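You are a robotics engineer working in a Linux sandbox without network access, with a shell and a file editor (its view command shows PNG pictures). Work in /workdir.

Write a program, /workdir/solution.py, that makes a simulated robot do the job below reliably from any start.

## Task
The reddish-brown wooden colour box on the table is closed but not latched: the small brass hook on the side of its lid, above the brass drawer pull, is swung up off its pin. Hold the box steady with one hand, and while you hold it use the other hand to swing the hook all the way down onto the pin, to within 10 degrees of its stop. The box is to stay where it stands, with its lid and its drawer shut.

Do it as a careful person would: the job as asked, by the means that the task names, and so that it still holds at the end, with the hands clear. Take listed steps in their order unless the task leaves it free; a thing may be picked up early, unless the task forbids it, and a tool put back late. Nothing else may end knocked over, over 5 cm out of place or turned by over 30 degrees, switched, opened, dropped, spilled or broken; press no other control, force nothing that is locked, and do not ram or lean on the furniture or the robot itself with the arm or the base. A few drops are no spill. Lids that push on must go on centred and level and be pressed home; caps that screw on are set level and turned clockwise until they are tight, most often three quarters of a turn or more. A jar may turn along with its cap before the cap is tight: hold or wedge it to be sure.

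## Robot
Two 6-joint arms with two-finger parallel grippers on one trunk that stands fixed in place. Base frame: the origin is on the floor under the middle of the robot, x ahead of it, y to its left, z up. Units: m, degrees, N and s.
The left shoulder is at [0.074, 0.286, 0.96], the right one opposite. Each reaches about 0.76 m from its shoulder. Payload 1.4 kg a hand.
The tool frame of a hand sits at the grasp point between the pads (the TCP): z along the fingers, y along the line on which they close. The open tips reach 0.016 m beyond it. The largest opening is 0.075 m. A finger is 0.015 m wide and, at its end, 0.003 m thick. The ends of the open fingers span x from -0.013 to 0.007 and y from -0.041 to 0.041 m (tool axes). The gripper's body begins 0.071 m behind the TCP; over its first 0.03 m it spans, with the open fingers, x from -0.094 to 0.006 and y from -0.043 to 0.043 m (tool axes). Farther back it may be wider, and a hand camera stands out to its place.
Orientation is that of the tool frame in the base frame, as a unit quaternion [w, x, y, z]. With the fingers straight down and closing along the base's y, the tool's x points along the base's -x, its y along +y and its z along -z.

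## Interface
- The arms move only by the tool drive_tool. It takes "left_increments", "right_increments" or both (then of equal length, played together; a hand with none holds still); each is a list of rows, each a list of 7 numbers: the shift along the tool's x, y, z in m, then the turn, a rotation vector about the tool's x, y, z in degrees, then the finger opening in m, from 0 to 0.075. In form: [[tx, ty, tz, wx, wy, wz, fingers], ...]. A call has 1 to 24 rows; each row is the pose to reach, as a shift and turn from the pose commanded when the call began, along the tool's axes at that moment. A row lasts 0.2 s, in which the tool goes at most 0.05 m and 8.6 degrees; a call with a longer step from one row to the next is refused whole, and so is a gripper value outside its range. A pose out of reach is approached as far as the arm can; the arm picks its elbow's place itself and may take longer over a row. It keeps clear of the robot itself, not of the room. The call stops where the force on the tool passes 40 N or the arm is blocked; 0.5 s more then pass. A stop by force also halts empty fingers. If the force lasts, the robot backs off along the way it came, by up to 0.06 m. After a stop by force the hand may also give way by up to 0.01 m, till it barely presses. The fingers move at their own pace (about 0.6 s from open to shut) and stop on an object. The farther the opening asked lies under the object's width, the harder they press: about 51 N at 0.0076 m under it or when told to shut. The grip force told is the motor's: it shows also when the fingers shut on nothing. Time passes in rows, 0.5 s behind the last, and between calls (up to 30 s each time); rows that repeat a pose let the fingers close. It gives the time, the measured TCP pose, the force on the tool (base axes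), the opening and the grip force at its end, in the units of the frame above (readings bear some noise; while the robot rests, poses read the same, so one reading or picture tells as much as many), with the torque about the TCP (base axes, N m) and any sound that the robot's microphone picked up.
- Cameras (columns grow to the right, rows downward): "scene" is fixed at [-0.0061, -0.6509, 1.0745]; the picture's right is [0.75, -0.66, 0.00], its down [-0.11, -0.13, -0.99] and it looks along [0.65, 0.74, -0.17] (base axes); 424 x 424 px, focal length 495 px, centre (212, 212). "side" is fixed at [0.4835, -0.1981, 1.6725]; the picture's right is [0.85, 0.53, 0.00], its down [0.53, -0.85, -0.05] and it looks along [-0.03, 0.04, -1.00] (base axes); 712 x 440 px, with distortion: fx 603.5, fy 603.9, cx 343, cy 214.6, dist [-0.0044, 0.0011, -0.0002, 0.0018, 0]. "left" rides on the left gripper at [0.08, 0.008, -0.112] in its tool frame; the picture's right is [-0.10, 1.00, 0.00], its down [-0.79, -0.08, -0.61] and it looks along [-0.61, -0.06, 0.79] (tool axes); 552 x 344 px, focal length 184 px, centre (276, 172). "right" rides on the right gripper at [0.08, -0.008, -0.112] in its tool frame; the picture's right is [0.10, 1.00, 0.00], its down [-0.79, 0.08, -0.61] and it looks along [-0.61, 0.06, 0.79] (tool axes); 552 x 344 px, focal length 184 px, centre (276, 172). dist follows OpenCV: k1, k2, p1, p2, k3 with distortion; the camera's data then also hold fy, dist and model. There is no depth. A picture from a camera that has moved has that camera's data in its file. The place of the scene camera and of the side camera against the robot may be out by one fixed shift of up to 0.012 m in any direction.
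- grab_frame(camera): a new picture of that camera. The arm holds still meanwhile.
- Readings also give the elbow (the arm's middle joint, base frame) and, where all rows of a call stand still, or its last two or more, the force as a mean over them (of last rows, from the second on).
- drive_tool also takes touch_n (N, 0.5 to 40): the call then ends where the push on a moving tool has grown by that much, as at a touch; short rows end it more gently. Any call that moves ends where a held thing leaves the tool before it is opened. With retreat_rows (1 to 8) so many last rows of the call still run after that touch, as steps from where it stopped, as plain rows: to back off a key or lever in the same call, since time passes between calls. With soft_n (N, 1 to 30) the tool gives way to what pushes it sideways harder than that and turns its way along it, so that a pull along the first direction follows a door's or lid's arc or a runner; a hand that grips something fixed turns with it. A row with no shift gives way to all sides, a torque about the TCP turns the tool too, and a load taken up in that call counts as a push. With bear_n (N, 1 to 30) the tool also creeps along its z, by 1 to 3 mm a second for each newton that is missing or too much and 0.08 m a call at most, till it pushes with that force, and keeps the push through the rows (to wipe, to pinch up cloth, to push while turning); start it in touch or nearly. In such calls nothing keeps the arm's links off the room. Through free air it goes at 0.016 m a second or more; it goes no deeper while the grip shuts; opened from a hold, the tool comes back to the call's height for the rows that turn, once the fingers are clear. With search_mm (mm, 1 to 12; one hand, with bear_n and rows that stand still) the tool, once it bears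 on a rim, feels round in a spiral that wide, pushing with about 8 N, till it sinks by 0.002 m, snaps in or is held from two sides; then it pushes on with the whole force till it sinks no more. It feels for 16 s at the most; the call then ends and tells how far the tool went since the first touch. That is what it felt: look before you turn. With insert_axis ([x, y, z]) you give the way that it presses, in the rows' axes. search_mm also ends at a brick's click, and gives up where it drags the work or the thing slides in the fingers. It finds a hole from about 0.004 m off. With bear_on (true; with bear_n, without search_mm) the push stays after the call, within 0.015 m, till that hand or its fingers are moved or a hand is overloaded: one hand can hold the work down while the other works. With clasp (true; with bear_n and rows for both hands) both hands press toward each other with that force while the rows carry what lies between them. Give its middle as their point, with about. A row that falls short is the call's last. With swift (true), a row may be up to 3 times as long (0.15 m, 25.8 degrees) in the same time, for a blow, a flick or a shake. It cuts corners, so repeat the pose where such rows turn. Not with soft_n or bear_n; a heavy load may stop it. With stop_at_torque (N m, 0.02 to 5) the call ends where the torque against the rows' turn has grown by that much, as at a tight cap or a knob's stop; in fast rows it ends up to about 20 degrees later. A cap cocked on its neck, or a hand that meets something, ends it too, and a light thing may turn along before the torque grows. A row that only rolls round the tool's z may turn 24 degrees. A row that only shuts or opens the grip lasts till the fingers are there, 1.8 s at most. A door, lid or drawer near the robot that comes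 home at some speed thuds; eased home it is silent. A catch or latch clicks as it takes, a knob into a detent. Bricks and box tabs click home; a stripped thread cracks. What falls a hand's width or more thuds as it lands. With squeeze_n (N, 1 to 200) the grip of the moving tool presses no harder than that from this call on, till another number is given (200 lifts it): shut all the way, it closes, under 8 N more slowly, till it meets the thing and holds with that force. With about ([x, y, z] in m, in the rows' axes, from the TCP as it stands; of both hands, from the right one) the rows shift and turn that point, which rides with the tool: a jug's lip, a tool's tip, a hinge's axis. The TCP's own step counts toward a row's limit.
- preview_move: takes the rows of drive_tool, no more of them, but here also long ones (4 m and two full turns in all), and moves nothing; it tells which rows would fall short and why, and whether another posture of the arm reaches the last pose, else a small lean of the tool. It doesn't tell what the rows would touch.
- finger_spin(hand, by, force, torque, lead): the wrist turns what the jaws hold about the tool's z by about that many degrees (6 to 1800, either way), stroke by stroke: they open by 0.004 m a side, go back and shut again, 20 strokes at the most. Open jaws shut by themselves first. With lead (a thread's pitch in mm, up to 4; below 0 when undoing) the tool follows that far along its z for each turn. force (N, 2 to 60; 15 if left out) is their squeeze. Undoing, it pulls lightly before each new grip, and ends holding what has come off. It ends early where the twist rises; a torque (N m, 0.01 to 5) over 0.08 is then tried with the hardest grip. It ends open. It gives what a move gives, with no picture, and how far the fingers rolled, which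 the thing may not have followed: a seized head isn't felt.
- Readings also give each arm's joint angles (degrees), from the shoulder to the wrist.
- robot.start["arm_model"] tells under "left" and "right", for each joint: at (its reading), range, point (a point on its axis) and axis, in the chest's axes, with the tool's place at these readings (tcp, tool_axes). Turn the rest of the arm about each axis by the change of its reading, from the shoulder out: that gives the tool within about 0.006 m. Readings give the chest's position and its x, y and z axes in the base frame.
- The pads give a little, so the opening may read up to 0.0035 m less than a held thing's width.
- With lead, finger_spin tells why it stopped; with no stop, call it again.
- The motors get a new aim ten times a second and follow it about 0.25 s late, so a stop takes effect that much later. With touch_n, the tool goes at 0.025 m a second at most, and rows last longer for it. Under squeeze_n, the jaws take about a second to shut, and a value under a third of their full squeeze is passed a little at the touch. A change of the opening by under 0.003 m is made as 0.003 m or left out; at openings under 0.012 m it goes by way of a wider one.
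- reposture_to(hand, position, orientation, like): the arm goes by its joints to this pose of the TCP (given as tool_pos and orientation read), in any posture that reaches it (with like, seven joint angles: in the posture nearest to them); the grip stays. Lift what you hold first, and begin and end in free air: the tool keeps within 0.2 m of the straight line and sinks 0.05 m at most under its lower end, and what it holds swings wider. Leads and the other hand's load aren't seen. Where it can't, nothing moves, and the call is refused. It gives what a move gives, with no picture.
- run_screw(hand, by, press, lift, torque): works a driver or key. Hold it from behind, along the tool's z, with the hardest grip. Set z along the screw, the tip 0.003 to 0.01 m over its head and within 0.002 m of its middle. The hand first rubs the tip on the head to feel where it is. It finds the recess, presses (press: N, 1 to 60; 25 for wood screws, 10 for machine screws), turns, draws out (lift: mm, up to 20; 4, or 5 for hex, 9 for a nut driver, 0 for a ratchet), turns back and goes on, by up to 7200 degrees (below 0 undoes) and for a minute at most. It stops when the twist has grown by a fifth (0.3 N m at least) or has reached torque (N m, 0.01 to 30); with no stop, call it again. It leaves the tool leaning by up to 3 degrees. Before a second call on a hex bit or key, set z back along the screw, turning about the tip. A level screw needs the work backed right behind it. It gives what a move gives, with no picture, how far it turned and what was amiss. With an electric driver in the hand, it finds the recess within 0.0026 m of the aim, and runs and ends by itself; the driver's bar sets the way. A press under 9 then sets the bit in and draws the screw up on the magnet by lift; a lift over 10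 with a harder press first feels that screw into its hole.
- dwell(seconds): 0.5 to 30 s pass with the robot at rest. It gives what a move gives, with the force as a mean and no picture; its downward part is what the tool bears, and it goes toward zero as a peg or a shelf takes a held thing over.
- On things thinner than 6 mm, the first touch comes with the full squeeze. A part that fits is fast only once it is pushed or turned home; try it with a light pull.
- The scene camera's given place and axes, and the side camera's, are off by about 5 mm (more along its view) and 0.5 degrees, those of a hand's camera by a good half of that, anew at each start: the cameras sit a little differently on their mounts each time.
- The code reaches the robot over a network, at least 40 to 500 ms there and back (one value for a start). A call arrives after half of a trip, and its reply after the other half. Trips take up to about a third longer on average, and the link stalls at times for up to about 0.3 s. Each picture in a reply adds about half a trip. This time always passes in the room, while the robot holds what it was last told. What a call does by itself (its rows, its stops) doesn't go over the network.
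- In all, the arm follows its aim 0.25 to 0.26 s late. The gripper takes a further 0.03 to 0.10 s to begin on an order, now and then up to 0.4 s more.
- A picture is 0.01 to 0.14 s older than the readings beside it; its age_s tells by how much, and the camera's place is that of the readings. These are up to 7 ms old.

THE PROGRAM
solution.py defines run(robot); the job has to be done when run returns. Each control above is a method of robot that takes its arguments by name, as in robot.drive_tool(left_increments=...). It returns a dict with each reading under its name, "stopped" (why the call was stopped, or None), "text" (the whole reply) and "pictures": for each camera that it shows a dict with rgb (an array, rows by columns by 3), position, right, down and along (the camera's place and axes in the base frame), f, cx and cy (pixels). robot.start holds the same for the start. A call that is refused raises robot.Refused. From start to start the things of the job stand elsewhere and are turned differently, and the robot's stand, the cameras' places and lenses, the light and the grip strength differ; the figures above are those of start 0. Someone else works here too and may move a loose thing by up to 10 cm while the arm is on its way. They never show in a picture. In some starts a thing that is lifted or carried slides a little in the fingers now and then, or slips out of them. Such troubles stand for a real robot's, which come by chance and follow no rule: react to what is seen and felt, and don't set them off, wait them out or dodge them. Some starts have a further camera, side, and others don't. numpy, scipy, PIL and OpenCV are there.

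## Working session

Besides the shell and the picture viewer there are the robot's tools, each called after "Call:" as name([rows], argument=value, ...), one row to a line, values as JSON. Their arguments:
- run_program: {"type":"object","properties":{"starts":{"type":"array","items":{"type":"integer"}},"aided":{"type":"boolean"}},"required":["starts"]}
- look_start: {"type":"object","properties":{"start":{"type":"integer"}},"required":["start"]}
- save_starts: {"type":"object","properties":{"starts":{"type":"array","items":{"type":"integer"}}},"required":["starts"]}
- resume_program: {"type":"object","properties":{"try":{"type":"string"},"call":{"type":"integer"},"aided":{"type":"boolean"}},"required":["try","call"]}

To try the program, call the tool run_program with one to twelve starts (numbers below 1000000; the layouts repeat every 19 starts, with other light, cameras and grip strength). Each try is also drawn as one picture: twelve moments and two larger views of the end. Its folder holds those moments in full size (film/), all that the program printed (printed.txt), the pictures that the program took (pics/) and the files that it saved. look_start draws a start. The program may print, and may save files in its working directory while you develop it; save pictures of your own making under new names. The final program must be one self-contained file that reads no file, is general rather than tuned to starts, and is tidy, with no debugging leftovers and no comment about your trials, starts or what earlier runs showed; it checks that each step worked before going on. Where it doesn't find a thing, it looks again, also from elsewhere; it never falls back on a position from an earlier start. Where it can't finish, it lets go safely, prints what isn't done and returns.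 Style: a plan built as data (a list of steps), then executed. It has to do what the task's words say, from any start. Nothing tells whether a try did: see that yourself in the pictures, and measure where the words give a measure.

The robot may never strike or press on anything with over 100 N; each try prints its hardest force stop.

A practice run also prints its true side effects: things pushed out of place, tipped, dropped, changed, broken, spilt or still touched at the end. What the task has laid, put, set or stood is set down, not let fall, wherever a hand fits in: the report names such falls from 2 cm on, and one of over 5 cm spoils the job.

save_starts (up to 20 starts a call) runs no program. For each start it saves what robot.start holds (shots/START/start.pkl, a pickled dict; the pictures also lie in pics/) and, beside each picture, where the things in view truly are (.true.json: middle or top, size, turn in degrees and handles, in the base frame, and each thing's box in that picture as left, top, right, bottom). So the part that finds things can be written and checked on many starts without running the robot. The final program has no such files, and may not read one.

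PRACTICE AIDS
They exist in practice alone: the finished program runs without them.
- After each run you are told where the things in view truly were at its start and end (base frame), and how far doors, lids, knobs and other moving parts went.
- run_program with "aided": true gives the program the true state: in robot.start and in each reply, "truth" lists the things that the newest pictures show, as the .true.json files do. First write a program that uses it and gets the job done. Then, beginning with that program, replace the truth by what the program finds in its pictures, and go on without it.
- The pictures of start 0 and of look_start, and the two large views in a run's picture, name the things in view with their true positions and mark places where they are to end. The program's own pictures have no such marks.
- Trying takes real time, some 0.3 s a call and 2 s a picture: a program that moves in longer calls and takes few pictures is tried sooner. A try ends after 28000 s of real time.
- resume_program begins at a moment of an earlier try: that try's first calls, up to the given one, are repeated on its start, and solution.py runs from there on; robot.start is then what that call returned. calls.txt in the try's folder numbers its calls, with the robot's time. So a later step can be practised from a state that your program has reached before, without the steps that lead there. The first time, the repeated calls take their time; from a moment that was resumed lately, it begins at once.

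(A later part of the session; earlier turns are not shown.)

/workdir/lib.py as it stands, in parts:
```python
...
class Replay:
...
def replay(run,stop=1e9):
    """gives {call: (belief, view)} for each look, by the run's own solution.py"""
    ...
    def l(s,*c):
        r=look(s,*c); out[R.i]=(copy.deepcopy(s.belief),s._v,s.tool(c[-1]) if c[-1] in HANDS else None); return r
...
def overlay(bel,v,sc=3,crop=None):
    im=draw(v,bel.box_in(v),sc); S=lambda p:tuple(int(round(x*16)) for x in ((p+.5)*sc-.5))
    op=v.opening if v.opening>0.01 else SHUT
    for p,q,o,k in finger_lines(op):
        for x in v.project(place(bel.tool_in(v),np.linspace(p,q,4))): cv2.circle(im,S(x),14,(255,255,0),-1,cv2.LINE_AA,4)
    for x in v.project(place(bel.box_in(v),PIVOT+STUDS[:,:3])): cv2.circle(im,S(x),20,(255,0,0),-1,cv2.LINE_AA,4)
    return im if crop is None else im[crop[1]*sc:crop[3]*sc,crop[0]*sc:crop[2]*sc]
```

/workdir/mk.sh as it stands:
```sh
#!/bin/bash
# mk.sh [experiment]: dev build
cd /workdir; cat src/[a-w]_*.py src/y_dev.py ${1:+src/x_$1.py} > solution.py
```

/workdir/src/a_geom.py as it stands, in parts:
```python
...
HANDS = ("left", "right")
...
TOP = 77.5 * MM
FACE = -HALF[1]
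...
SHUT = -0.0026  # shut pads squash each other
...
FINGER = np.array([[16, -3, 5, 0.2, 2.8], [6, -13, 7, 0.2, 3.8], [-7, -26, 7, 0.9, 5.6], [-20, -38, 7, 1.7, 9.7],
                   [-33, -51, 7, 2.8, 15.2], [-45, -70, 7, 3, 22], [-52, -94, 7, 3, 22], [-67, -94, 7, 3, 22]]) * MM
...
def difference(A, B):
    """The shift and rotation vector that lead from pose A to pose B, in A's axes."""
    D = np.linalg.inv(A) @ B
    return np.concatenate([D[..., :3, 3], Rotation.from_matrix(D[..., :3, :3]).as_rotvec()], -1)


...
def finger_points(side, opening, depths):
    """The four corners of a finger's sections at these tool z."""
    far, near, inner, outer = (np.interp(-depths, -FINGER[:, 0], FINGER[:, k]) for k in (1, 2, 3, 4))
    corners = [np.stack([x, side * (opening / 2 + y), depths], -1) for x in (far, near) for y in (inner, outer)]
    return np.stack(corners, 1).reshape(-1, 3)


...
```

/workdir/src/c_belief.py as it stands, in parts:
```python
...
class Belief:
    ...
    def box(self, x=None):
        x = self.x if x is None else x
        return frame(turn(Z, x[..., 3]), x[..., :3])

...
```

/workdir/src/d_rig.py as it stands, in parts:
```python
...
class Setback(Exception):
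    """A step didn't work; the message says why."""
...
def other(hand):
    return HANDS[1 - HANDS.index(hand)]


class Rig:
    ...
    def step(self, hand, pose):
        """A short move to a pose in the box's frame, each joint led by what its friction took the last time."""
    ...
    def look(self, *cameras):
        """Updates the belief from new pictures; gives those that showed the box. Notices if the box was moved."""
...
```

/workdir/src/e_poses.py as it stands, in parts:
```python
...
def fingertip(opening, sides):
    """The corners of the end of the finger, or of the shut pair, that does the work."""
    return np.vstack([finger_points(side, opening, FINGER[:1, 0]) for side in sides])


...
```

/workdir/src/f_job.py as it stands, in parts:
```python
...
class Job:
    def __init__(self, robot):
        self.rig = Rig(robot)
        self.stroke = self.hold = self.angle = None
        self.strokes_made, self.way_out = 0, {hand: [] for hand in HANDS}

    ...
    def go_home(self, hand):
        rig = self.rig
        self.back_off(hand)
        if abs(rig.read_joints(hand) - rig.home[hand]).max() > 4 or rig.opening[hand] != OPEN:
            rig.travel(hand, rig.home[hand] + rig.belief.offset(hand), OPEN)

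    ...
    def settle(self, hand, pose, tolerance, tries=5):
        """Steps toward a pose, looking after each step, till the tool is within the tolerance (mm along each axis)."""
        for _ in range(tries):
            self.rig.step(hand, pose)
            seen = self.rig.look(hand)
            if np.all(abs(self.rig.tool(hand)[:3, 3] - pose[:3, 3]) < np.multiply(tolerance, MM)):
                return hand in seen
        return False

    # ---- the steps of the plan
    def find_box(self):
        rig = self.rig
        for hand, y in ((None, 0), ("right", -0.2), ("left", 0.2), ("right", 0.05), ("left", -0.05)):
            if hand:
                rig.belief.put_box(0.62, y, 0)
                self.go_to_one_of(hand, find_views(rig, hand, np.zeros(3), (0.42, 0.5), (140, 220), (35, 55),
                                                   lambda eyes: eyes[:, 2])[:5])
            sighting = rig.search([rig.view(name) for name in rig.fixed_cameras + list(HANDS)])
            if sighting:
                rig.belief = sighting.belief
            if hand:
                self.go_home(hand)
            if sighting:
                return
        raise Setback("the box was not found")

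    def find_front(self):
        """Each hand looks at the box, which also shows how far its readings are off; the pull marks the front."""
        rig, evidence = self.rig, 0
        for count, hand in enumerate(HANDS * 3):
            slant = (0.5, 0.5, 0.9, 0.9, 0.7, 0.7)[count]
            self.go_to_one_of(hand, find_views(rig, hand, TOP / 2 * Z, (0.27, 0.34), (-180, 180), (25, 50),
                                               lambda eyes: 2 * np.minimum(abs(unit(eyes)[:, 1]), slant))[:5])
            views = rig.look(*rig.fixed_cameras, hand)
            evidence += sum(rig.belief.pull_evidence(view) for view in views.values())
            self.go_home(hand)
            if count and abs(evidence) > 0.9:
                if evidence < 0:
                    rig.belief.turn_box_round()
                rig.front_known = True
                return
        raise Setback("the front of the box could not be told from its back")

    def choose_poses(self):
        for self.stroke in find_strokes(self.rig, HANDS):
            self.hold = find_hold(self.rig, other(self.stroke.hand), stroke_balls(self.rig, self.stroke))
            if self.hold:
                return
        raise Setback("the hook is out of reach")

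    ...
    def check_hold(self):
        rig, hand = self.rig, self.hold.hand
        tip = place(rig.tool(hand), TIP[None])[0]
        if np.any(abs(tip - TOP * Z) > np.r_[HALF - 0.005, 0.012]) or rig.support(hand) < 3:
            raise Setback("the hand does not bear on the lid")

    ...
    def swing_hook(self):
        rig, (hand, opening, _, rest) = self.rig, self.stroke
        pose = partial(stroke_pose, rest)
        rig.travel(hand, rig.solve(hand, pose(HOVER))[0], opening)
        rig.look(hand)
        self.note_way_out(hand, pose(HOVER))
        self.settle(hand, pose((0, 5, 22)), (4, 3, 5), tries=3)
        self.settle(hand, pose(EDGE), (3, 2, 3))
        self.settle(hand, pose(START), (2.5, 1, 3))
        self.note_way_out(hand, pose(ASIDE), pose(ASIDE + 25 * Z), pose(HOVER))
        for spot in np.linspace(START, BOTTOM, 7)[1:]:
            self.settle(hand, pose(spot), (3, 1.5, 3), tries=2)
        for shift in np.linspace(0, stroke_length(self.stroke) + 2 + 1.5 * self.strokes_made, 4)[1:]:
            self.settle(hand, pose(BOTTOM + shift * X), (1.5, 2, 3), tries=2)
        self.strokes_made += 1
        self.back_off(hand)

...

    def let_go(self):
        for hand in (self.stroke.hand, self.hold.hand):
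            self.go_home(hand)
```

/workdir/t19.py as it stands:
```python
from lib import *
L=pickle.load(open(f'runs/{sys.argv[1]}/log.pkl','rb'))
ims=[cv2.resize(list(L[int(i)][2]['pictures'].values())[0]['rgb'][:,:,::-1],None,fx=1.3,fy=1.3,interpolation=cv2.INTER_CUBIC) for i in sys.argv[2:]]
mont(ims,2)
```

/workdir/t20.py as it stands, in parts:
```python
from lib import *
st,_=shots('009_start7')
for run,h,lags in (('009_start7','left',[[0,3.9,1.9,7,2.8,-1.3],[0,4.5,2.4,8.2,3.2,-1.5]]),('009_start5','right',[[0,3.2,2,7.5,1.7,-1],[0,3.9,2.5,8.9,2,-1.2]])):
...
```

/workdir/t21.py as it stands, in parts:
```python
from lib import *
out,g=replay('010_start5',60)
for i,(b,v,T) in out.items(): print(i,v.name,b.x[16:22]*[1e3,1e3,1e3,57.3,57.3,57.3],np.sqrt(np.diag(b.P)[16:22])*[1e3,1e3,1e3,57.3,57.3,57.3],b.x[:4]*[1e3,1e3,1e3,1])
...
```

View /workdir/dbg/a.png

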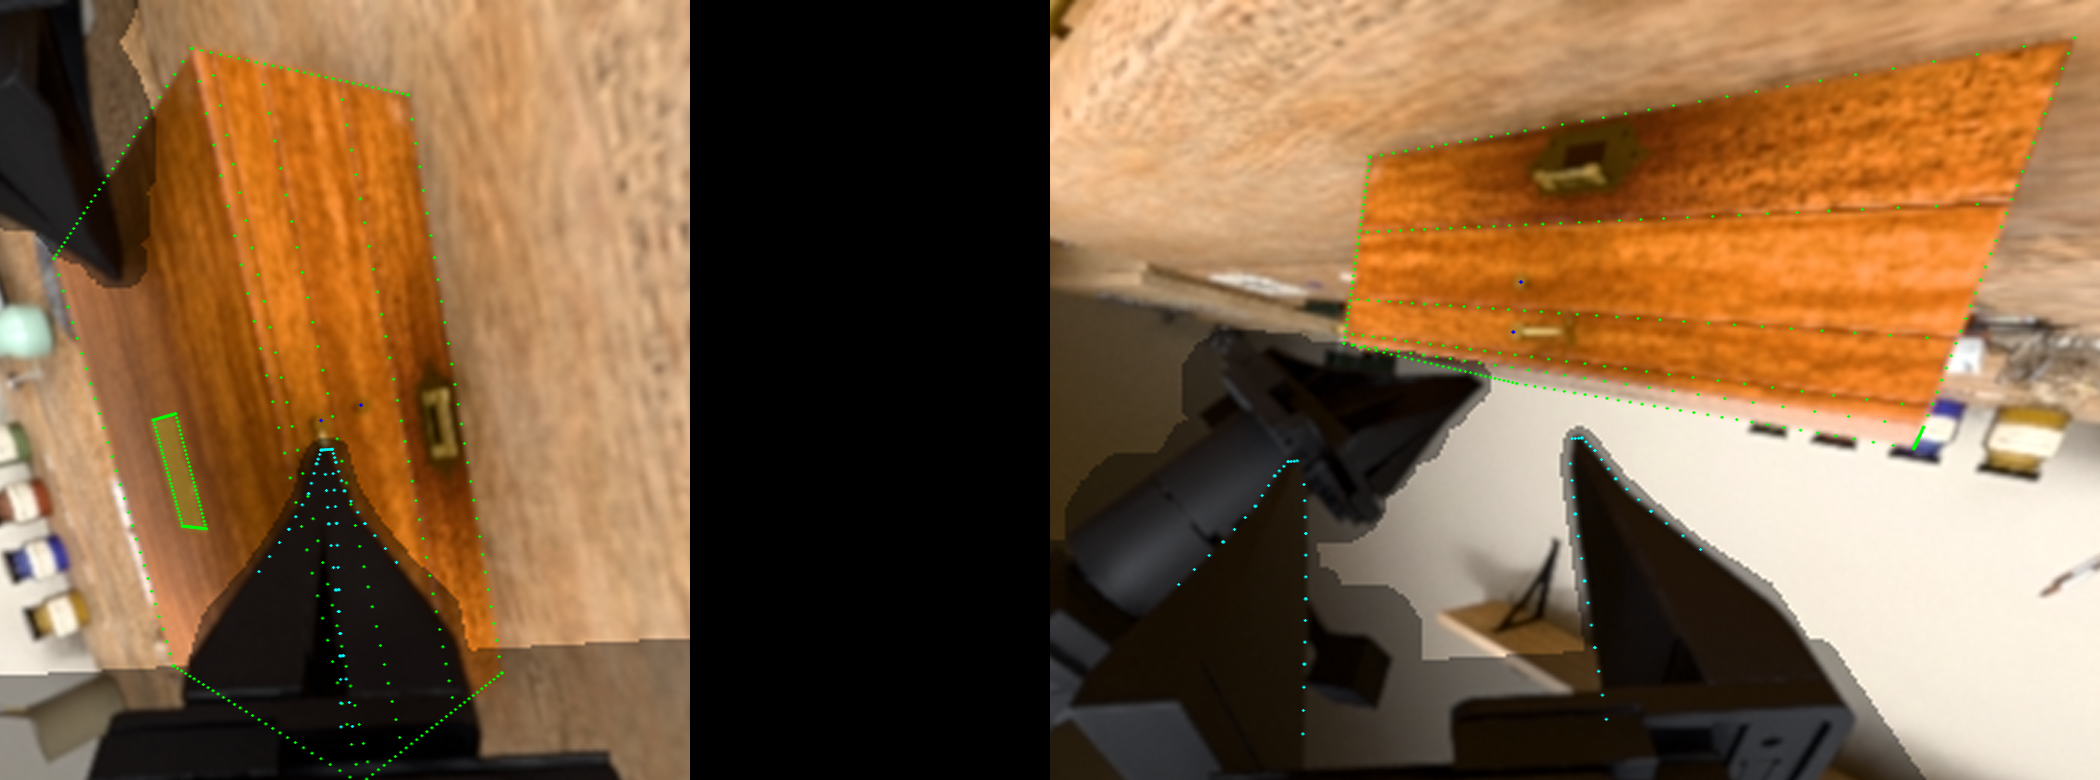

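```bash
cd /workdir; cat > t22.py <<'E'
from lib import *
shape=np.vstack([finger_points(s,SHUT,FINGER[:5,0]) for s in (-1,1)])
def rep(tag,T,n,off):
    d=T[:3,:3].T@n; meas=off-T[:3,3]@n
    print(tag,'dir',d,'measured %.1f tipmodel %.1f whole %.1f'%(meas*1e3,(fingertip(SHUT,(-1,1))@d).max()*1e3,(shape@d).max()*1e3))
for run,ks in (('008_start0',[35]),('009_start3',[39]),('009_start7',[36]),('010_start5',[38]),('010_start7',[37]),('010_start11',[37]),('010_start14',[37])):
    out,g=replay(run,82 if run=='010_start5' else max(ks))
    for k in ks: rep(f'{run} {k}',out[k][2],-Z,-TOP)
    if run=='010_start5':
        for k in range(50,83,4): rep(f'  face {k}',out[k][2],Y,FACE)
E
python3 t22.py
```

```text
008_start0 35 dir [0.6 0.3 0.7] measured 16.7 tipmodel 15.3 whole 15.3
009_start3 39 dir [0.6 0.3 0.8] measured 15.8 tipmodel 15.5 whole 15.5
009_start7 36 dir [-0.   0.6  0.8] measured 16.5 tipmodel 13.4 whole 13.4
010_start5 38 dir [-0.3 -0.7  0.7] measured 14.3 tipmodel 12.8 whole 12.8
  face 50 dir [-0.4 -0.6  0.7] measured 17.0 tipmodel 12.6 whole 12.6
  face 54 dir [-0.4 -0.6  0.6] measured 17.1 tipmodel 12.5 whole 12.5
  face 58 dir [-0.4 -0.7  0.6] measured 17.2 tipmodel 12.5 whole 12.5
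  face 62 dir [-0.4 -0.7  0.6] measured 17.2 tipmodel 12.5 whole 12.5
  face 66 dir [-0.4 -0.6  0.6] measured 17.1 tipmodel 12.6 whole 12.6
  face 70 dir [-0.4 -0.7  0.6] measured 16.5 tipmodel 12.5 whole 12.5
  face 74 dir [-0.4 -0.6  0.6] measured 16.8 tipmodel 12.5 whole 12.5
  face 78 dir [-0.4 -0.6  0.6] measured 16.4 tipmodel 12.5 whole 12.5
  face 82 dir [-0.4 -0.6  0.7] measured 15.9 tipmodel 12.7 whole 12.7
010_start7 37 dir [-0.   0.6  0.8] measured 13.8 tipmodel 13.5 whole 13.5
010_start11 37 dir [-0.1  0.2  1. ] measured 16.8 tipmodel 16.1 whole 16.1
010_start14 37 dir [-0.  -0.3  1. ] measured 15.0 tipmodel 15.7 whole 15.7
```

```bash
cd /workdir
python3 - <<'E'
s=open('src/f_job.py').read()
s=s[:s.index('    def let_go(self):')]
s+='''    def let_go(self):
        for hand in (self.stroke.hand, other(self.stroke.hand)) if self.stroke else HANDS:
            self.go_home(hand)

    def check_box(self):
        """With its lid and its drawer shut the box has the outline that the pictures are matched with."""
        rig = self.rig
        try:
            seen = rig.look(*rig.fixed_cameras, *HANDS)
        except BoxMoved:
            seen = True
        change = difference(self.stand, rig.belief.box())
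        if not seen or np.linalg.norm(change[:3]) > 0.04 or abs(np.degrees(change[5])) > 20:
            raise Setback("the box is not seen where it stood")
'''
s=s.replace("self.stroke = self.hold = self.angle = None","self.stroke = self.hold = self.stand = self.angle = None")
s=s.replace('''        rig.look(hand)
        self.check_hold()
''','''        rig.look(hand)
        self.check_hold()
        self.stand = rig.belief.box()
''')
s=s.replace('''    def find_box(self):
        rig = self.rig
''','''    def find_box(self):
        rig = self.rig
        self.let_go()
''')
s=s.replace('''        rig, evidence = self.rig, 0
''','''        rig, evidence = self.rig, 0
        self.let_go()
''')
s=s.replace('''    def choose_poses(self):
''','''    def choose_poses(self):
        self.let_go()
''')
s=s.replace('''        pose = partial(stroke_pose, rest)
''','''        pose = partial(stroke_pose, rest)
        self.check_hold()
''')
open('src/f_job.py','w').write(s)
open('src/g_plan.py','w').write('''

# ---------------------------------------------------------------- the plan
# After a setback the work goes on from the step's first fallback, after a second one from the next, and so on.
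Step = namedtuple("Step", "name action fallbacks")
PLAN = [
    Step("find the box", Job.find_box, ["find the box"]),
    Step("find its front", Job.find_front, ["find the box"] * 2),
    Step("choose poses", Job.choose_poses, ["choose poses", "find the box"]),
    Step("hold the box", Job.hold_box, ["choose poses", "choose poses", "find the box"]),
    Step("find the hook", Job.read_hook, ["find the box"] * 2),
    Step("swing the hook down", Job.swing_hook, ["choose poses"] * 3),
    Step("check the hook", Job.check_hook, ["swing the hook down"] * 2 + ["choose poses", "swing the hook down"] * 2),
    Step("let go", Job.let_go, ["let go"] * 2),
    Step("check the box", Job.check_box, []),
]
AFTER_A_MOVE = ["choose poses"] * 2 + ["find the box"] * 3


def run(robot):
    job, names, index = Job(robot), [step.name for step in PLAN], 0
    fallbacks, after_a_move = [iter(step.fallbacks) for step in PLAN], iter(AFTER_A_MOVE)
    while index < len(PLAN):
        try:
            PLAN[index].action(job)
            index += 1
        except (Setback, robot.Refused) as setback:
            print(f"{names[index]}: {setback}")
            fallback = next(after_a_move if isinstance(setback, BoxMoved) else fallbacks[index], None)
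            if fallback is None:
                break
            index = min(index, names.index(fallback))
    if index == len(PLAN):
        print(f"Done: the hook is seen {max(job.angle, 0)} degrees from its stop.")
        return
    for hand in HANDS:
        try:
            job.go_home(hand)
        except (Setback, robot.Refused) as setback:
            print(f"The {hand} hand stays where it is: {setback}")
    print("Not done:", ", ".join(names[index:]))
''')
E
./mk.sh; cat > sm.py <<'E'
import sys,re,glob,pickle
for d in sorted(glob.glob(f'/workdir/runs/{sys.argv[1]}_*'),key=lambda d:int(d.split('start')[-1])):
    try: N=open(d+'/notes.txt').read().split('\n')
    except: print(d,'no notes'); continue
    ch=[re.sub(r'\s+',' ',l.split('CHOSE box')[1].split(' off')[0]) for l in N if 'CHOSE' in l]
    ha=[' '.join(l.split()[2:]) for l in N if 'hook_angle' in l]
    su=[l.split()[3] for l in N if ' support ' in l]
    lag=[[abs(float(x)) for x in l.split('lag [')[1].split(']')[0].split()] for l in N if ' step ' in l]
    print(d.split('/')[-1],len(N),ch,'hook',ha,'F',su[-2:],'wristlag',max([max(l[3:5]) for l in lag] or [0]))
    P=open(d+'/printed.txt').read().strip().split('\n')
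    if len(P)>1 or not P[0].startswith('Done'): print('    ',P[-6:])
E
```

```text
(no output)
```

Call:
run_program(starts=[1,2,4,6,8,9,12,13,15,16,17,18], aided=true)

```text
start 1: the program ran to its end; ended at 530 s after 363 calls; force stops 1, the hardest at 40 N; side effects: none; picture: runs/011_start1/film.png
truly, at the start (base frame, m): mahogany colour box middle [0.713, -0.068, 0.789], turned -47.0 degrees; brass drawer pull middle [0.655, -0.122, 0.779], turned to 0.1 degrees (shut 0.0, open 85.0)
truly, at the end (base frame, m): mahogany colour box middle [0.747, -0.037, 0.789], turned -31.0 degrees; brass hook middle [0.709, -0.101, 0.816], turned to 40.1 degrees (shut 0.0, open 80.0)
truly, parts that move: brass drawer pull turns from 0 (shut) to 85 (open) degrees: 0.1 at the start, 0.1 to 1.8 on the way, 1.8 at the end; colour box lid turns from 0 (shut) to 100 (open) degrees: -0 at the start, -0 to -0 on the way, -0 at the end; colour box drawer slides from 0 (shut) to 110 (open) mm: 0 at the start, 0 to 0 on the way, 0 at the end; right ribbon tab turns from 0 (shut) to 50 (open) degrees: -1 at the start, -1 to -1 on the way, -1 at the end; supply drawer slides from 0 (shut) to 320 (open) mm: 0 at the start, 0 to 0 on the way, 0 at the end; brass hook turns from 0 (shut) to 80 (open) degrees: 80 at the start, 34.7 to 80 on the way, 40.1 at the end; pen drawer slides from 0 (shut) to 320 (open) mm: 0 at the start, 0 to 0 on the way, 0 at the end
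check the hook: the hook stands 64 degrees from its stop
check the hook: the hook stands 78 degrees from its stop
swing the hook down: the right arm was stopped near the box
choose poses: the hook is out of reach
choose poses: the hook is out of reach
hold the box: the hand does not bear on the lid
hold the box: the hand does not bear on the lid
hold the box: the hand does not bear on the lid
hold the box: the hand does not bear on the lid
Not done: hold the box, find the hook, swing the hook down, check the hook, let go, check the box

start 2: the program ran to its end; ended at 132 s after 86 calls; force stops 0; side effects: none; picture: runs/011_start2/film.png
truly, at the start (base frame, m): mahogany colour box middle [0.613, 0.079, 0.789], turned -45.0 degrees; brass hook middle [0.557, 0.03, 0.825], turned to 80.0 degrees (shut 0.0, open 80.0); brass drawer pull middle [0.557, 0.024, 0.779], turned to 0.1 degrees (shut 0.0, open 85.0); colour box lid middle [0.615, 0.081, 0.832], turned to -0.0 degrees (shut 0.0, open 100.0); colour box drawer middle [0.602, 0.068, 0.771], slid to 0.0 (shut 0.0, open 0.11)
truly, at the end (base frame, m): mahogany colour box middle [0.613, 0.08, 0.789], turned -45.0 degrees; brass hook middle [0.565, 0.021, 0.812], turned to 0.0 degrees (shut 0.0, open 80.0); brass drawer pull middle [0.557, 0.024, 0.779], turned to 1.0 degrees (shut 0.0, open 85.0); colour box lid middle [0.615, 0.081, 0.832], turned to -0.0 degrees (shut 0.0, open 100.0); colour box drawer middle [0.602, 0.068, 0.771], slid to 0.0 (shut 0.0, open 0.11)
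truly, parts that move: brass hook turns from 0 (shut) to 80 (open) degrees: 80 at the start, -0 to 80 on the way, 0 at the end; brass drawer pull turns from 0 (shut) to 85 (open) degrees: 0.1 at the start, 0.1 to 1 on the way, 1 at the end; colour box lid turns from 0 (shut) to 100 (open) degrees: -0 at the start, -0 to -0 on the way, -0 at the end; colour box drawer slides from 0 (shut) to 110 (open) mm: 0 at the start, 0 to 0 on the way, 0 at the end; left ribbon tab turns from 0 (shut) to 50 (open) degrees: -0 at the start, -0 to -0 on the way, -0 at the end
Done: the hook is seen 2 degrees from its stop.

start 4: the program ran to its end; ended at 229 s after 109 calls; force stops 0; side effects: none; picture: runs/011_start4/film.png
truly, at the start (base frame, m): mahogany colour box middle [0.644, -0.122, 0.789], turned -22.0 degrees; brass hook middle [0.611, -0.19, 0.825], turned to 80.0 degrees (shut 0.0, open 80.0); brass drawer pull middle [0.614, -0.195, 0.779], turned to 0.1 degrees (shut 0.0, open 85.0); colour box lid middle [0.645, -0.12, 0.832], turned to -0.0 degrees (shut 0.0, open 100.0); colour box drawer middle [0.638, -0.137, 0.771], slid to 0.0 (shut 0.0, open 0.11)
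truly, at the end (base frame, m): mahogany colour box middle [0.644, -0.122, 0.789], turned -22.0 degrees; brass hook middle [0.623, -0.195, 0.812], turned to -0.0 degrees (shut 0.0, open 80.0); brass drawer pull middle [0.614, -0.195, 0.779], turned to 1.8 degrees (shut 0.0, open 85.0); colour box lid middle [0.645, -0.12, 0.832], turned to -0.0 degrees (shut 0.0, open 100.0); colour box drawer middle [0.638, -0.137, 0.771], slid to 0.0 (shut 0.0, open 0.11)
truly, parts that move: brass hook turns from 0 (shut) to 80 (open) degrees: 80 at the start, -0 to 80 on the way, -0 at the end; brass drawer pull turns from 0 (shut) to 85 (open) degrees: 0.1 at the start, 0.1 to 1.8 on the way, 1.8 at the end; colour box lid turns from 0 (shut) to 100 (open) degrees: -0 at the start, -0 to -0 on the way, -0 at the end; colour box drawer slides from 0 (shut) to 110 (open) mm: 0 at the start, 0 to 0 on the way, 0 at the end; right ribbon tab turns from 0 (shut) to 50 (open) degrees: -1 at the start, -1 to -1 on the way, -1 at the end; supply drawer slides from 0 (shut) to 320 (open) mm: 0 at the start, 0 to 0 on the way, 0 at the end
Done: the hook is seen 1 degrees from its stop.

start 6: the program ran to its end; ended at 123 s after 87 calls; force stops 0; side effects: none; picture: runs/011_start6/film.png
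truly, at the start (base frame, m): mahogany colour box middle [0.593, -0.165, 0.789], turned -59.0 degrees; brass hook middle [0.526, -0.2, 0.825], turned to 80.0 degrees (shut 0.0, open 80.0); brass drawer pull middle [0.525, -0.206, 0.779], turned to 0.1 degrees (shut 0.0, open 85.0); colour box lid middle [0.595, -0.164, 0.832], turned to -0.0 degrees (shut 0.0, open 100.0); colour box drawer middle [0.579, -0.174, 0.771], slid to 0.0 (shut 0.0, open 0.11)
truly, at the end (base frame, m): mahogany colour box middle [0.593, -0.165, 0.789], turned -59.0 degrees; brass hook middle [0.533, -0.211, 0.812], turned to 0.0 degrees (shut 0.0, open 80.0); brass drawer pull middle [0.525, -0.206, 0.779], turned to 0.9 degrees (shut 0.0, open 85.0); colour box lid middle [0.595, -0.164, 0.832], turned to -0.0 degrees (shut 0.0, open 100.0); colour box drawer middle [0.579, -0.174, 0.771], slid to 0.0 (shut 0.0, open 0.11)
truly, parts that move: brass hook turns from 0 (shut) to 80 (open) degrees: 80 at the start, -0 to 80 on the way, 0 at the end; brass drawer pull turns from 0 (shut) to 85 (open) degrees: 0.1 at the start, 0.1 to 0.9 on the way, 0.9 at the end; colour box lid turns from 0 (shut) to 100 (open) degrees: -0 at the start, -0 to -0 on the way, -0 at the end; colour box drawer slides from 0 (shut) to 110 (open) mm: 0 at the start, 0 to 0 on the way, 0 at the end; supply drawer slides from 0 (shut) to 320 (open) mm: 0 at the start, 0 to 0 on the way, 0 at the end; right ribbon tab turns from 0 (shut) to 50 (open) degrees: -1 at the start, -1 to -1 on the way, -1 at the end
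Done: the hook is seen 2 degrees from its stop.

start 8: the program ran to its end; ended at 144 s after 92 calls; force stops 0; side effects: none; picture: runs/011_start8/film.png
truly, at the start (base frame, m): mahogany colour box middle [0.675, -0.114, 0.789], turned -89.0 degrees; brass hook middle [0.599, -0.111, 0.825], turned to 80.0 degrees (shut 0.0, open 80.0); brass drawer pull middle [0.596, -0.115, 0.779], turned to 0.1 degrees (shut 0.0, open 85.0); colour box lid middle [0.677, -0.114, 0.832], turned to -0.0 degrees (shut 0.0, open 100.0); colour box drawer middle [0.659, -0.114, 0.771], slid to 0.0 (shut 0.0, open 0.11)
truly, at the end (base frame, m): mahogany colour box middle [0.675, -0.114, 0.789], turned -89.0 degrees; brass hook middle [0.6, -0.123, 0.812], turned to -0.0 degrees (shut 0.0, open 80.0); brass drawer pull middle [0.595, -0.115, 0.779], turned to 0.9 degrees (shut 0.0, open 85.0); colour box lid middle [0.677, -0.114, 0.832], turned to -0.0 degrees (shut 0.0, open 100.0); colour box drawer middle [0.659, -0.115, 0.771], slid to 0.0 (shut 0.0, open 0.11)
truly, parts that move: brass hook turns from 0 (shut) to 80 (open) degrees: 80 at the start, -0 to 80 on the way, -0 at the end; brass drawer pull turns from 0 (shut) to 85 (open) degrees: 0.1 at the start, 0.1 to 0.9 on the way, 0.9 at the end; colour box lid turns from 0 (shut) to 100 (open) degrees: -0 at the start, -0 to -0 on the way, -0 at the end; colour box drawer slides from 0 (shut) to 110 (open) mm: 0 at the start, 0 to 0 on the way, 0 at the end; supply drawer slides from 0 (shut) to 320 (open) mm: 0 at the start, 0 to 0 on the way, 0 at the end; right ribbon tab turns from 0 (shut) to 50 (open) degrees: -1 at the start, -1 to -1 on the way, -1 at the end
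Done: the hook is seen 0 degrees from its stop.

start 9: the program ran to its end; ended at 148 s after 101 calls; force stops 0; side effects: none; picture: runs/011_start9/film.png
truly, at the start (base frame, m): mahogany colour box middle [0.629, -0.081, 0.789], turned -100.0 degrees; brass hook middle [0.555, -0.063, 0.825], turned to 80.0 degrees (shut 0.0, open 80.0); brass drawer pull middle [0.551, -0.067, 0.779], turned to 0.1 degrees (shut 0.0, open 85.0); colour box lid middle [0.631, -0.081, 0.832], turned to -0.0 degrees (shut 0.0, open 100.0); colour box drawer middle [0.613, -0.078, 0.771], slid to 0.0 (shut 0.0, open 0.11)
truly, at the end (base frame, m): mahogany colour box middle [0.629, -0.081, 0.789], turned -100.0 degrees; brass hook middle [0.554, -0.075, 0.812], turned to 2.9 degrees (shut 0.0, open 80.0); brass drawer pull middle [0.551, -0.067, 0.779], turned to 1.0 degrees (shut 0.0, open 85.0); colour box lid middle [0.632, -0.081, 0.832], turned to -0.0 degrees (shut 0.0, open 100.0); colour box drawer middle [0.613, -0.078, 0.771], slid to 0.0 (shut 0.0, open 0.11)
truly, parts that move: brass hook turns from 0 (shut) to 80 (open) degrees: 80 at the start, -0 to 80 on the way, 2.9 at the end; brass drawer pull turns from 0 (shut) to 85 (open) degrees: 0.1 at the start, 0.1 to 1 on the way, 1 at the end; colour box lid turns from 0 (shut) to 100 (open) degrees: -0 at the start, -0 to -0 on the way, -0 at the end; colour box drawer slides from 0 (shut) to 110 (open) mm: 0 at the start, 0 to 0 on the way, 0 at the end; supply drawer slides from 0 (shut) to 320 (open) mm: 0 at the start, 0 to 0 on the way, 0 at the end; right ribbon tab turns from 0 (shut) to 50 (open) degrees: -1 at the start, -1 to -1 on the way, -1 at the end
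Done: the hook is seen 4 degrees from its stop.

start 12: the program ran to its end; ended at 147 s after 97 calls; force stops 0; side effects: none; picture: runs/011_start12/film.png
truly, at the start (base frame, m): mahogany colour box middle [0.624, -0.024, 0.789], turned 9.0 degrees; brass hook middle [0.632, -0.099, 0.825], turned to 80.0 degrees (shut 0.0, open 80.0); colour box lid middle [0.624, -0.022, 0.832], turned to -0.0 degrees (shut 0.0, open 100.0); brass drawer pull middle [0.637, -0.103, 0.779], turned to 0.1 degrees (shut 0.0, open 85.0); colour box drawer middle [0.627, -0.04, 0.771], slid to 0.0 (shut 0.0, open 0.11)
truly, at the end (base frame, m): mahogany colour box middle [0.624, -0.024, 0.789], turned 9.0 degrees; brass hook middle [0.644, -0.097, 0.812], turned to -0.0 degrees (shut 0.0, open 80.0); colour box lid middle [0.624, -0.022, 0.832], turned to -0.0 degrees (shut 0.0, open 100.0); brass drawer pull middle [0.637, -0.103, 0.779], turned to 1.1 degrees (shut 0.0, open 85.0); colour box drawer middle [0.627, -0.04, 0.771], slid to 0.0 (shut 0.0, open 0.11)
truly, parts that move: brass hook turns from 0 (shut) to 80 (open) degrees: 80 at the start, -0 to 80 on the way, -0 at the end; colour box lid turns from 0 (shut) to 100 (open) degrees: -0 at the start, -0 to -0 on the way, -0 at the end; brass drawer pull turns from 0 (shut) to 85 (open) degrees: 0.1 at the start, 0.1 to 1.1 on the way, 1.1 at the end; colour box drawer slides from 0 (shut) to 110 (open) mm: 0 at the start, 0 to 0 on the way, 0 at the end; right ribbon tab turns from 0 (shut) to 50 (open) degrees: -1 at the start, -1 to -1 on the way, -1 at the end; pen drawer slides from 0 (shut) to 320 (open) mm: 0 at the start, 0 to 0 on the way, 0 at the end; supply drawer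 slides from 0 (shut) to 320 (open) mm: 0 at the start, 0 to 0 on the way, 0 at the end
Done: the hook is seen 4 degrees from its stop.

start 13: the program ran to its end; ended at 156 s after 103 calls; force stops 0; side effects: none; picture: runs/011_start13/film.png
truly, at the start (base frame, m): mahogany colour box middle [0.589, -0.067, 0.789], turned -35.0 degrees; brass hook middle [0.542, -0.126, 0.825], turned to 80.0 degrees (shut 0.0, open 80.0); brass drawer pull middle [0.543, -0.132, 0.779], turned to 0.1 degrees (shut 0.0, open 85.0); colour box lid middle [0.59, -0.065, 0.832], turned to -0.0 degrees (shut 0.0, open 100.0); colour box drawer middle [0.58, -0.08, 0.771], slid to 0.0 (shut 0.0, open 0.11)
truly, at the end (base frame, m): mahogany colour box middle [0.588, -0.066, 0.789], turned -35.0 degrees; brass hook middle [0.552, -0.133, 0.812], turned to 0.5 degrees (shut 0.0, open 80.0); brass drawer pull middle [0.543, -0.131, 0.779], turned to 1.2 degrees (shut 0.0, open 85.0); colour box lid middle [0.59, -0.064, 0.832], turned to -0.0 degrees (shut 0.0, open 100.0); colour box drawer middle [0.579, -0.079, 0.771], slid to 0.0 (shut 0.0, open 0.11)
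truly, parts that move: brass hook turns from 0 (shut) to 80 (open) degrees: 80 at the start, -0 to 80 on the way, 0.5 at the end; brass drawer pull turns from 0 (shut) to 85 (open) degrees: 0.1 at the start, 0.1 to 1.2 on the way, 1.2 at the end; colour box lid turns from 0 (shut) to 100 (open) degrees: -0 at the start, -0 to -0 on the way, -0 at the end; colour box drawer slides from 0 (shut) to 110 (open) mm: 0 at the start, 0 to 0 on the way, 0 at the end; supply drawer slides from 0 (shut) to 320 (open) mm: 0 at the start, 0 to 0 on the way, 0 at the end; right ribbon tab turns from 0 (shut) to 50 (open) degrees: -1 at the start, -1 to -1 on the way, -1 at the end; left ribbon tab turns from 0 (shut) to 50 (open) degrees: -0 at the start, -0 to -0 on the way, -0 at the end
Done: the hook is seen 1 degrees from its stop.

start 15: the program ran to its end; ended at 142 s after 93 calls; force stops 0; side effects: none; picture: runs/011_start15/film.png
truly, at the start (base frame, m): mahogany colour box middle [0.607, -0.07, 0.789], turned -67.0 degrees; brass hook middle [0.536, -0.095, 0.825], turned to 80.0 degrees (shut 0.0, open 80.0); brass drawer pull middle [0.534, -0.101, 0.779], turned to 0.1 degrees (shut 0.0, open 85.0); colour box lid middle [0.609, -0.069, 0.832], turned to -0.0 degrees (shut 0.0, open 100.0); colour box drawer middle [0.592, -0.076, 0.771], slid to 0.0 (shut 0.0, open 0.11)
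truly, at the end (base frame, m): mahogany colour box middle [0.607, -0.07, 0.789], turned -67.0 degrees; brass drawer pull middle [0.534, -0.101, 0.779], turned to 1.1 degrees (shut 0.0, open 85.0); colour box lid middle [0.609, -0.069, 0.832], turned to -0.0 degrees (shut 0.0, open 100.0); colour box drawer middle [0.592, -0.076, 0.771], slid to 0.0 (shut 0.0, open 0.11)
truly, parts that move: brass hook turns from 0 (shut) to 80 (open) degrees: 80 at the start, 0 to 80 on the way, -0 at the end; brass drawer pull turns from 0 (shut) to 85 (open) degrees: 0.1 at the start, 0.1 to 1.1 on the way, 1.1 at the end; colour box lid turns from 0 (shut) to 100 (open) degrees: -0 at the start, -0 to -0 on the way, -0 at the end; colour box drawer slides from 0 (shut) to 110 (open) mm: 0 at the start, 0 to 0 on the way, 0 at the end; supply drawer slides from 0 (shut) to 320 (open) mm: 0 at the start, 0 to 0 on the way, 0 at the end
Done: the hook is seen 0 degrees from its stop.

start 16: the program ran to its end; ended at 134 s after 90 calls; force stops 0; side effects: none; picture: runs/011_start16/film.png
truly, at the start (base frame, m): mahogany colour box middle [0.635, 0.079, 0.789], turned -112.0 degrees; brass hook middle [0.567, 0.112, 0.825], turned to 80.0 degrees (shut 0.0, open 80.0); brass drawer pull middle [0.562, 0.109, 0.779], turned to 0.1 degrees (shut 0.0, open 85.0); colour box lid middle [0.637, 0.078, 0.832], turned to -0.0 degrees (shut 0.0, open 100.0); colour box drawer middle [0.62, 0.085, 0.771], slid to 0.0 (shut 0.0, open 0.11)
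truly, at the end (base frame, m): mahogany colour box middle [0.635, 0.079, 0.789], turned -112.0 degrees; brass hook middle [0.563, 0.101, 0.812], turned to 1.3 degrees (shut 0.0, open 80.0); brass drawer pull middle [0.562, 0.11, 0.779], turned to 1.0 degrees (shut 0.0, open 85.0); colour box lid middle [0.637, 0.078, 0.832], turned to -0.0 degrees (shut 0.0, open 100.0); colour box drawer middle [0.62, 0.085, 0.771], slid to 0.0 (shut 0.0, open 0.11)
truly, parts that move: brass hook turns from 0 (shut) to 80 (open) degrees: 80 at the start, -0 to 80 on the way, 1.3 at the end; brass drawer pull turns from 0 (shut) to 85 (open) degrees: 0.1 at the start, 0.1 to 1 on the way, 1 at the end; colour box lid turns from 0 (shut) to 100 (open) degrees: -0 at the start, -0 to -0 on the way, -0 at the end; colour box drawer slides from 0 (shut) to 110 (open) mm: 0 at the start, 0 to 0 on the way, 0 at the end; right ribbon tab turns from 0 (shut) to 50 (open) degrees: -1 at the start, -1 to -1 on the way, -1 at the end; left ribbon tab turns from 0 (shut) to 50 (open) degrees: -0 at the start, -0 to -0 on the way, -0 at the end; pen drawer slides from 0 (shut) to 320 (open) mm: 0 at the start, 0 to 0 on the way, 0 at the end
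Done: the hook is seen 1 degrees from its stop.

start 17: the program ran to its end; ended at 137 s after 89 calls; force stops 0; side effects: none; picture: runs/011_start17/film.png
truly, at the start (base frame, m): mahogany colour box middle [0.587, -0.222, 0.789], turned -52.0 degrees; brass hook middle [0.525, -0.265, 0.825], turned to 80.0 degrees (shut 0.0, open 80.0); brass drawer pull middle [0.524, -0.271, 0.779], turned to 0.1 degrees (shut 0.0, open 85.0); colour box lid middle [0.589, -0.221, 0.832], turned to -0.0 degrees (shut 0.0, open 100.0); colour box drawer middle [0.575, -0.232, 0.771], slid to 0.0 (shut 0.0, open 0.11)
truly, at the end (base frame, m): mahogany colour box middle [0.587, -0.222, 0.789], turned -52.0 degrees; brass drawer pull middle [0.524, -0.271, 0.779], turned to 1.0 degrees (shut 0.0, open 85.0); colour box lid middle [0.589, -0.221, 0.832], turned to -0.0 degrees (shut 0.0, open 100.0); colour box drawer middle [0.575, -0.232, 0.771], slid to 0.0 (shut 0.0, open 0.11)
truly, parts that move: brass hook turns from 0 (shut) to 80 (open) degrees: 80 at the start, -0 to 80 on the way, -0 at the end; brass drawer pull turns from 0 (shut) to 85 (open) degrees: 0.1 at the start, 0.1 to 1 on the way, 1 at the end; colour box lid turns from 0 (shut) to 100 (open) degrees: -0 at the start, -0 to -0 on the way, -0 at the end; colour box drawer slides from 0 (shut) to 110 (open) mm: 0 at the start, 0 to 0 on the way, 0 at the end; supply drawer slides from 0 (shut) to 320 (open) mm: 0 at the start, 0 to 0 on the way, 0 at the end; right ribbon tab turns from 0 (shut) to 50 (open) degrees: -1 at the start, -1 to -1 on the way, -1 at the end
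Done: the hook is seen 2 degrees from its stop.

start 18: the program ran to its end; ended at 318 s after 211 calls; force stops 1, the hardest at 40 N; side effects: none; picture: runs/011_start18/film.png
truly, at the start (base frame, m): mahogany colour box middle [0.63, -0.1, 0.789], turned -113.0 degrees; brass hook middle [0.562, -0.067, 0.825], turned to 80.0 degrees (shut 0.0, open 80.0); brass drawer pull middle [0.557, -0.069, 0.779], turned to 0.1 degrees (shut 0.0, open 85.0); colour box lid middle [0.632, -0.101, 0.832], turned to -0.0 degrees (shut 0.0, open 100.0); colour box drawer middle [0.615, -0.094, 0.771], slid to 0.0 (shut 0.0, open 0.11)
truly, at the end (base frame, m): mahogany colour box middle [0.63, -0.1, 0.789], turned -113.0 degrees; brass hook middle [0.558, -0.077, 0.812], turned to 5.7 degrees (shut 0.0, open 80.0); brass drawer pull middle [0.557, -0.069, 0.779], turned to 0.6 degrees (shut 0.0, open 85.0); colour box lid middle [0.632, -0.101, 0.832], turned to -0.0 degrees (shut 0.0, open 100.0); colour box drawer middle [0.615, -0.094, 0.771], slid to 0.0001 (shut 0.0, open 0.11)
truly, parts that move: brass hook turns from 0 (shut) to 80 (open) degrees: 80 at the start, 5.7 to 80 on the way, 5.7 at the end; brass drawer pull turns from 0 (shut) to 85 (open) degrees: 0.1 at the start, 0.1 to 0.6 on the way, 0.6 at the end; colour box lid turns from 0 (shut) to 100 (open) degrees: -0 at the start, -0 to -0 on the way, -0 at the end; colour box drawer slides from 0 (shut) to 110 (open) mm: 0 at the start, 0 to 0.1 on the way, 0.1 at the end; supply drawer slides from 0 (shut) to 320 (open) mm: 0 at the start, 0 to 0 on the way, 0 at the end; left ribbon tab turns from 0 (shut) to 50 (open) degrees: -0 at the start, -0 to -0 on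 the way, -0 at the end
swing the hook down: the left arm was stopped near the box
hold the box: the hand does not bear on the lid
hold the box: the hand does not bear on the lid
hold the box: the hand does not bear on the lid
hold the box: the hand does not bear on the lid
Not done: hold the box, find the hook, swing the hook down, check the hook, let go, check the box
```

```bash
cd /workdir; python3 sm.py 011 | cut -c1-260; sed -n '/CHOSE/,$p' runs/011_start18/notes.txt | awk -F'[][]' '$2>38 && $2<125' | grep -v 'look.*left [0-9/]* err.*xx' | cut -c1-175 | awk 'NR<8 || NR>30'
```

```text
011_start1 320 [] hook ['81 0.12', '64 0.16', '56 0.07', '78 0.12'] F ['0.1', '1.56'] wristlag 12.2
     ['choose poses: the hook is out of reach', 'hold the box: the hand does not bear on the lid', 'hold the box: the hand does not bear on the lid', 'hold the box: the hand does not bear on the lid', 'hold the box: the hand does not bear on the lid', 'Not don
011_start2 73 [] hook ['78 0.21', '2 0.25'] F ['8.43', '8.43'] wristlag 1.7
011_start4 125 [] hook ['77 0.21', '1 0.26'] F ['7.0', '6.78'] wristlag 1.0
011_start6 75 [] hook ['79 0.19', '2 0.23'] F ['6.17', '6.31'] wristlag 1.4
011_start8 87 [] hook ['80 0.18', '-1 0.27'] F ['8.03', '8.07'] wristlag 1.9
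011_start9 97 [] hook ['79 0.22', '4 0.24'] F ['7.72', '7.7'] wristlag 4.2
011_start12 85 [] hook ['80 0.22', '4 0.26'] F ['6.92', '7.34'] wristlag 2.5
011_start13 94 [] hook ['78 0.21', '1 0.24'] F ['7.94', '7.84'] wristlag 4.0
011_start15 83 [] hook ['79 0.18', '0 0.24'] F ['6.7', '6.52'] wristlag 1.3
011_start16 79 [] hook ['79 0.2', '1 0.22'] F ['6.7', '6.57'] wristlag 1.8
011_start17 75 [] hook ['80 0.18', '2 0.23'] F ['5.72', '5.7'] wristlag 0.9
011_start18 182 [] hook ['80 0.21'] F ['0.99', '-0.53'] wristlag 11.3
     ['swing the hook down: the left arm was stopped near the box', 'hold the box: the hand does not bear on the lid', 'hold the box: the hand does not bear on the lid', 'hold the box: the hand does not bear on the lid', 'hold the box: the hand does not bear o
```

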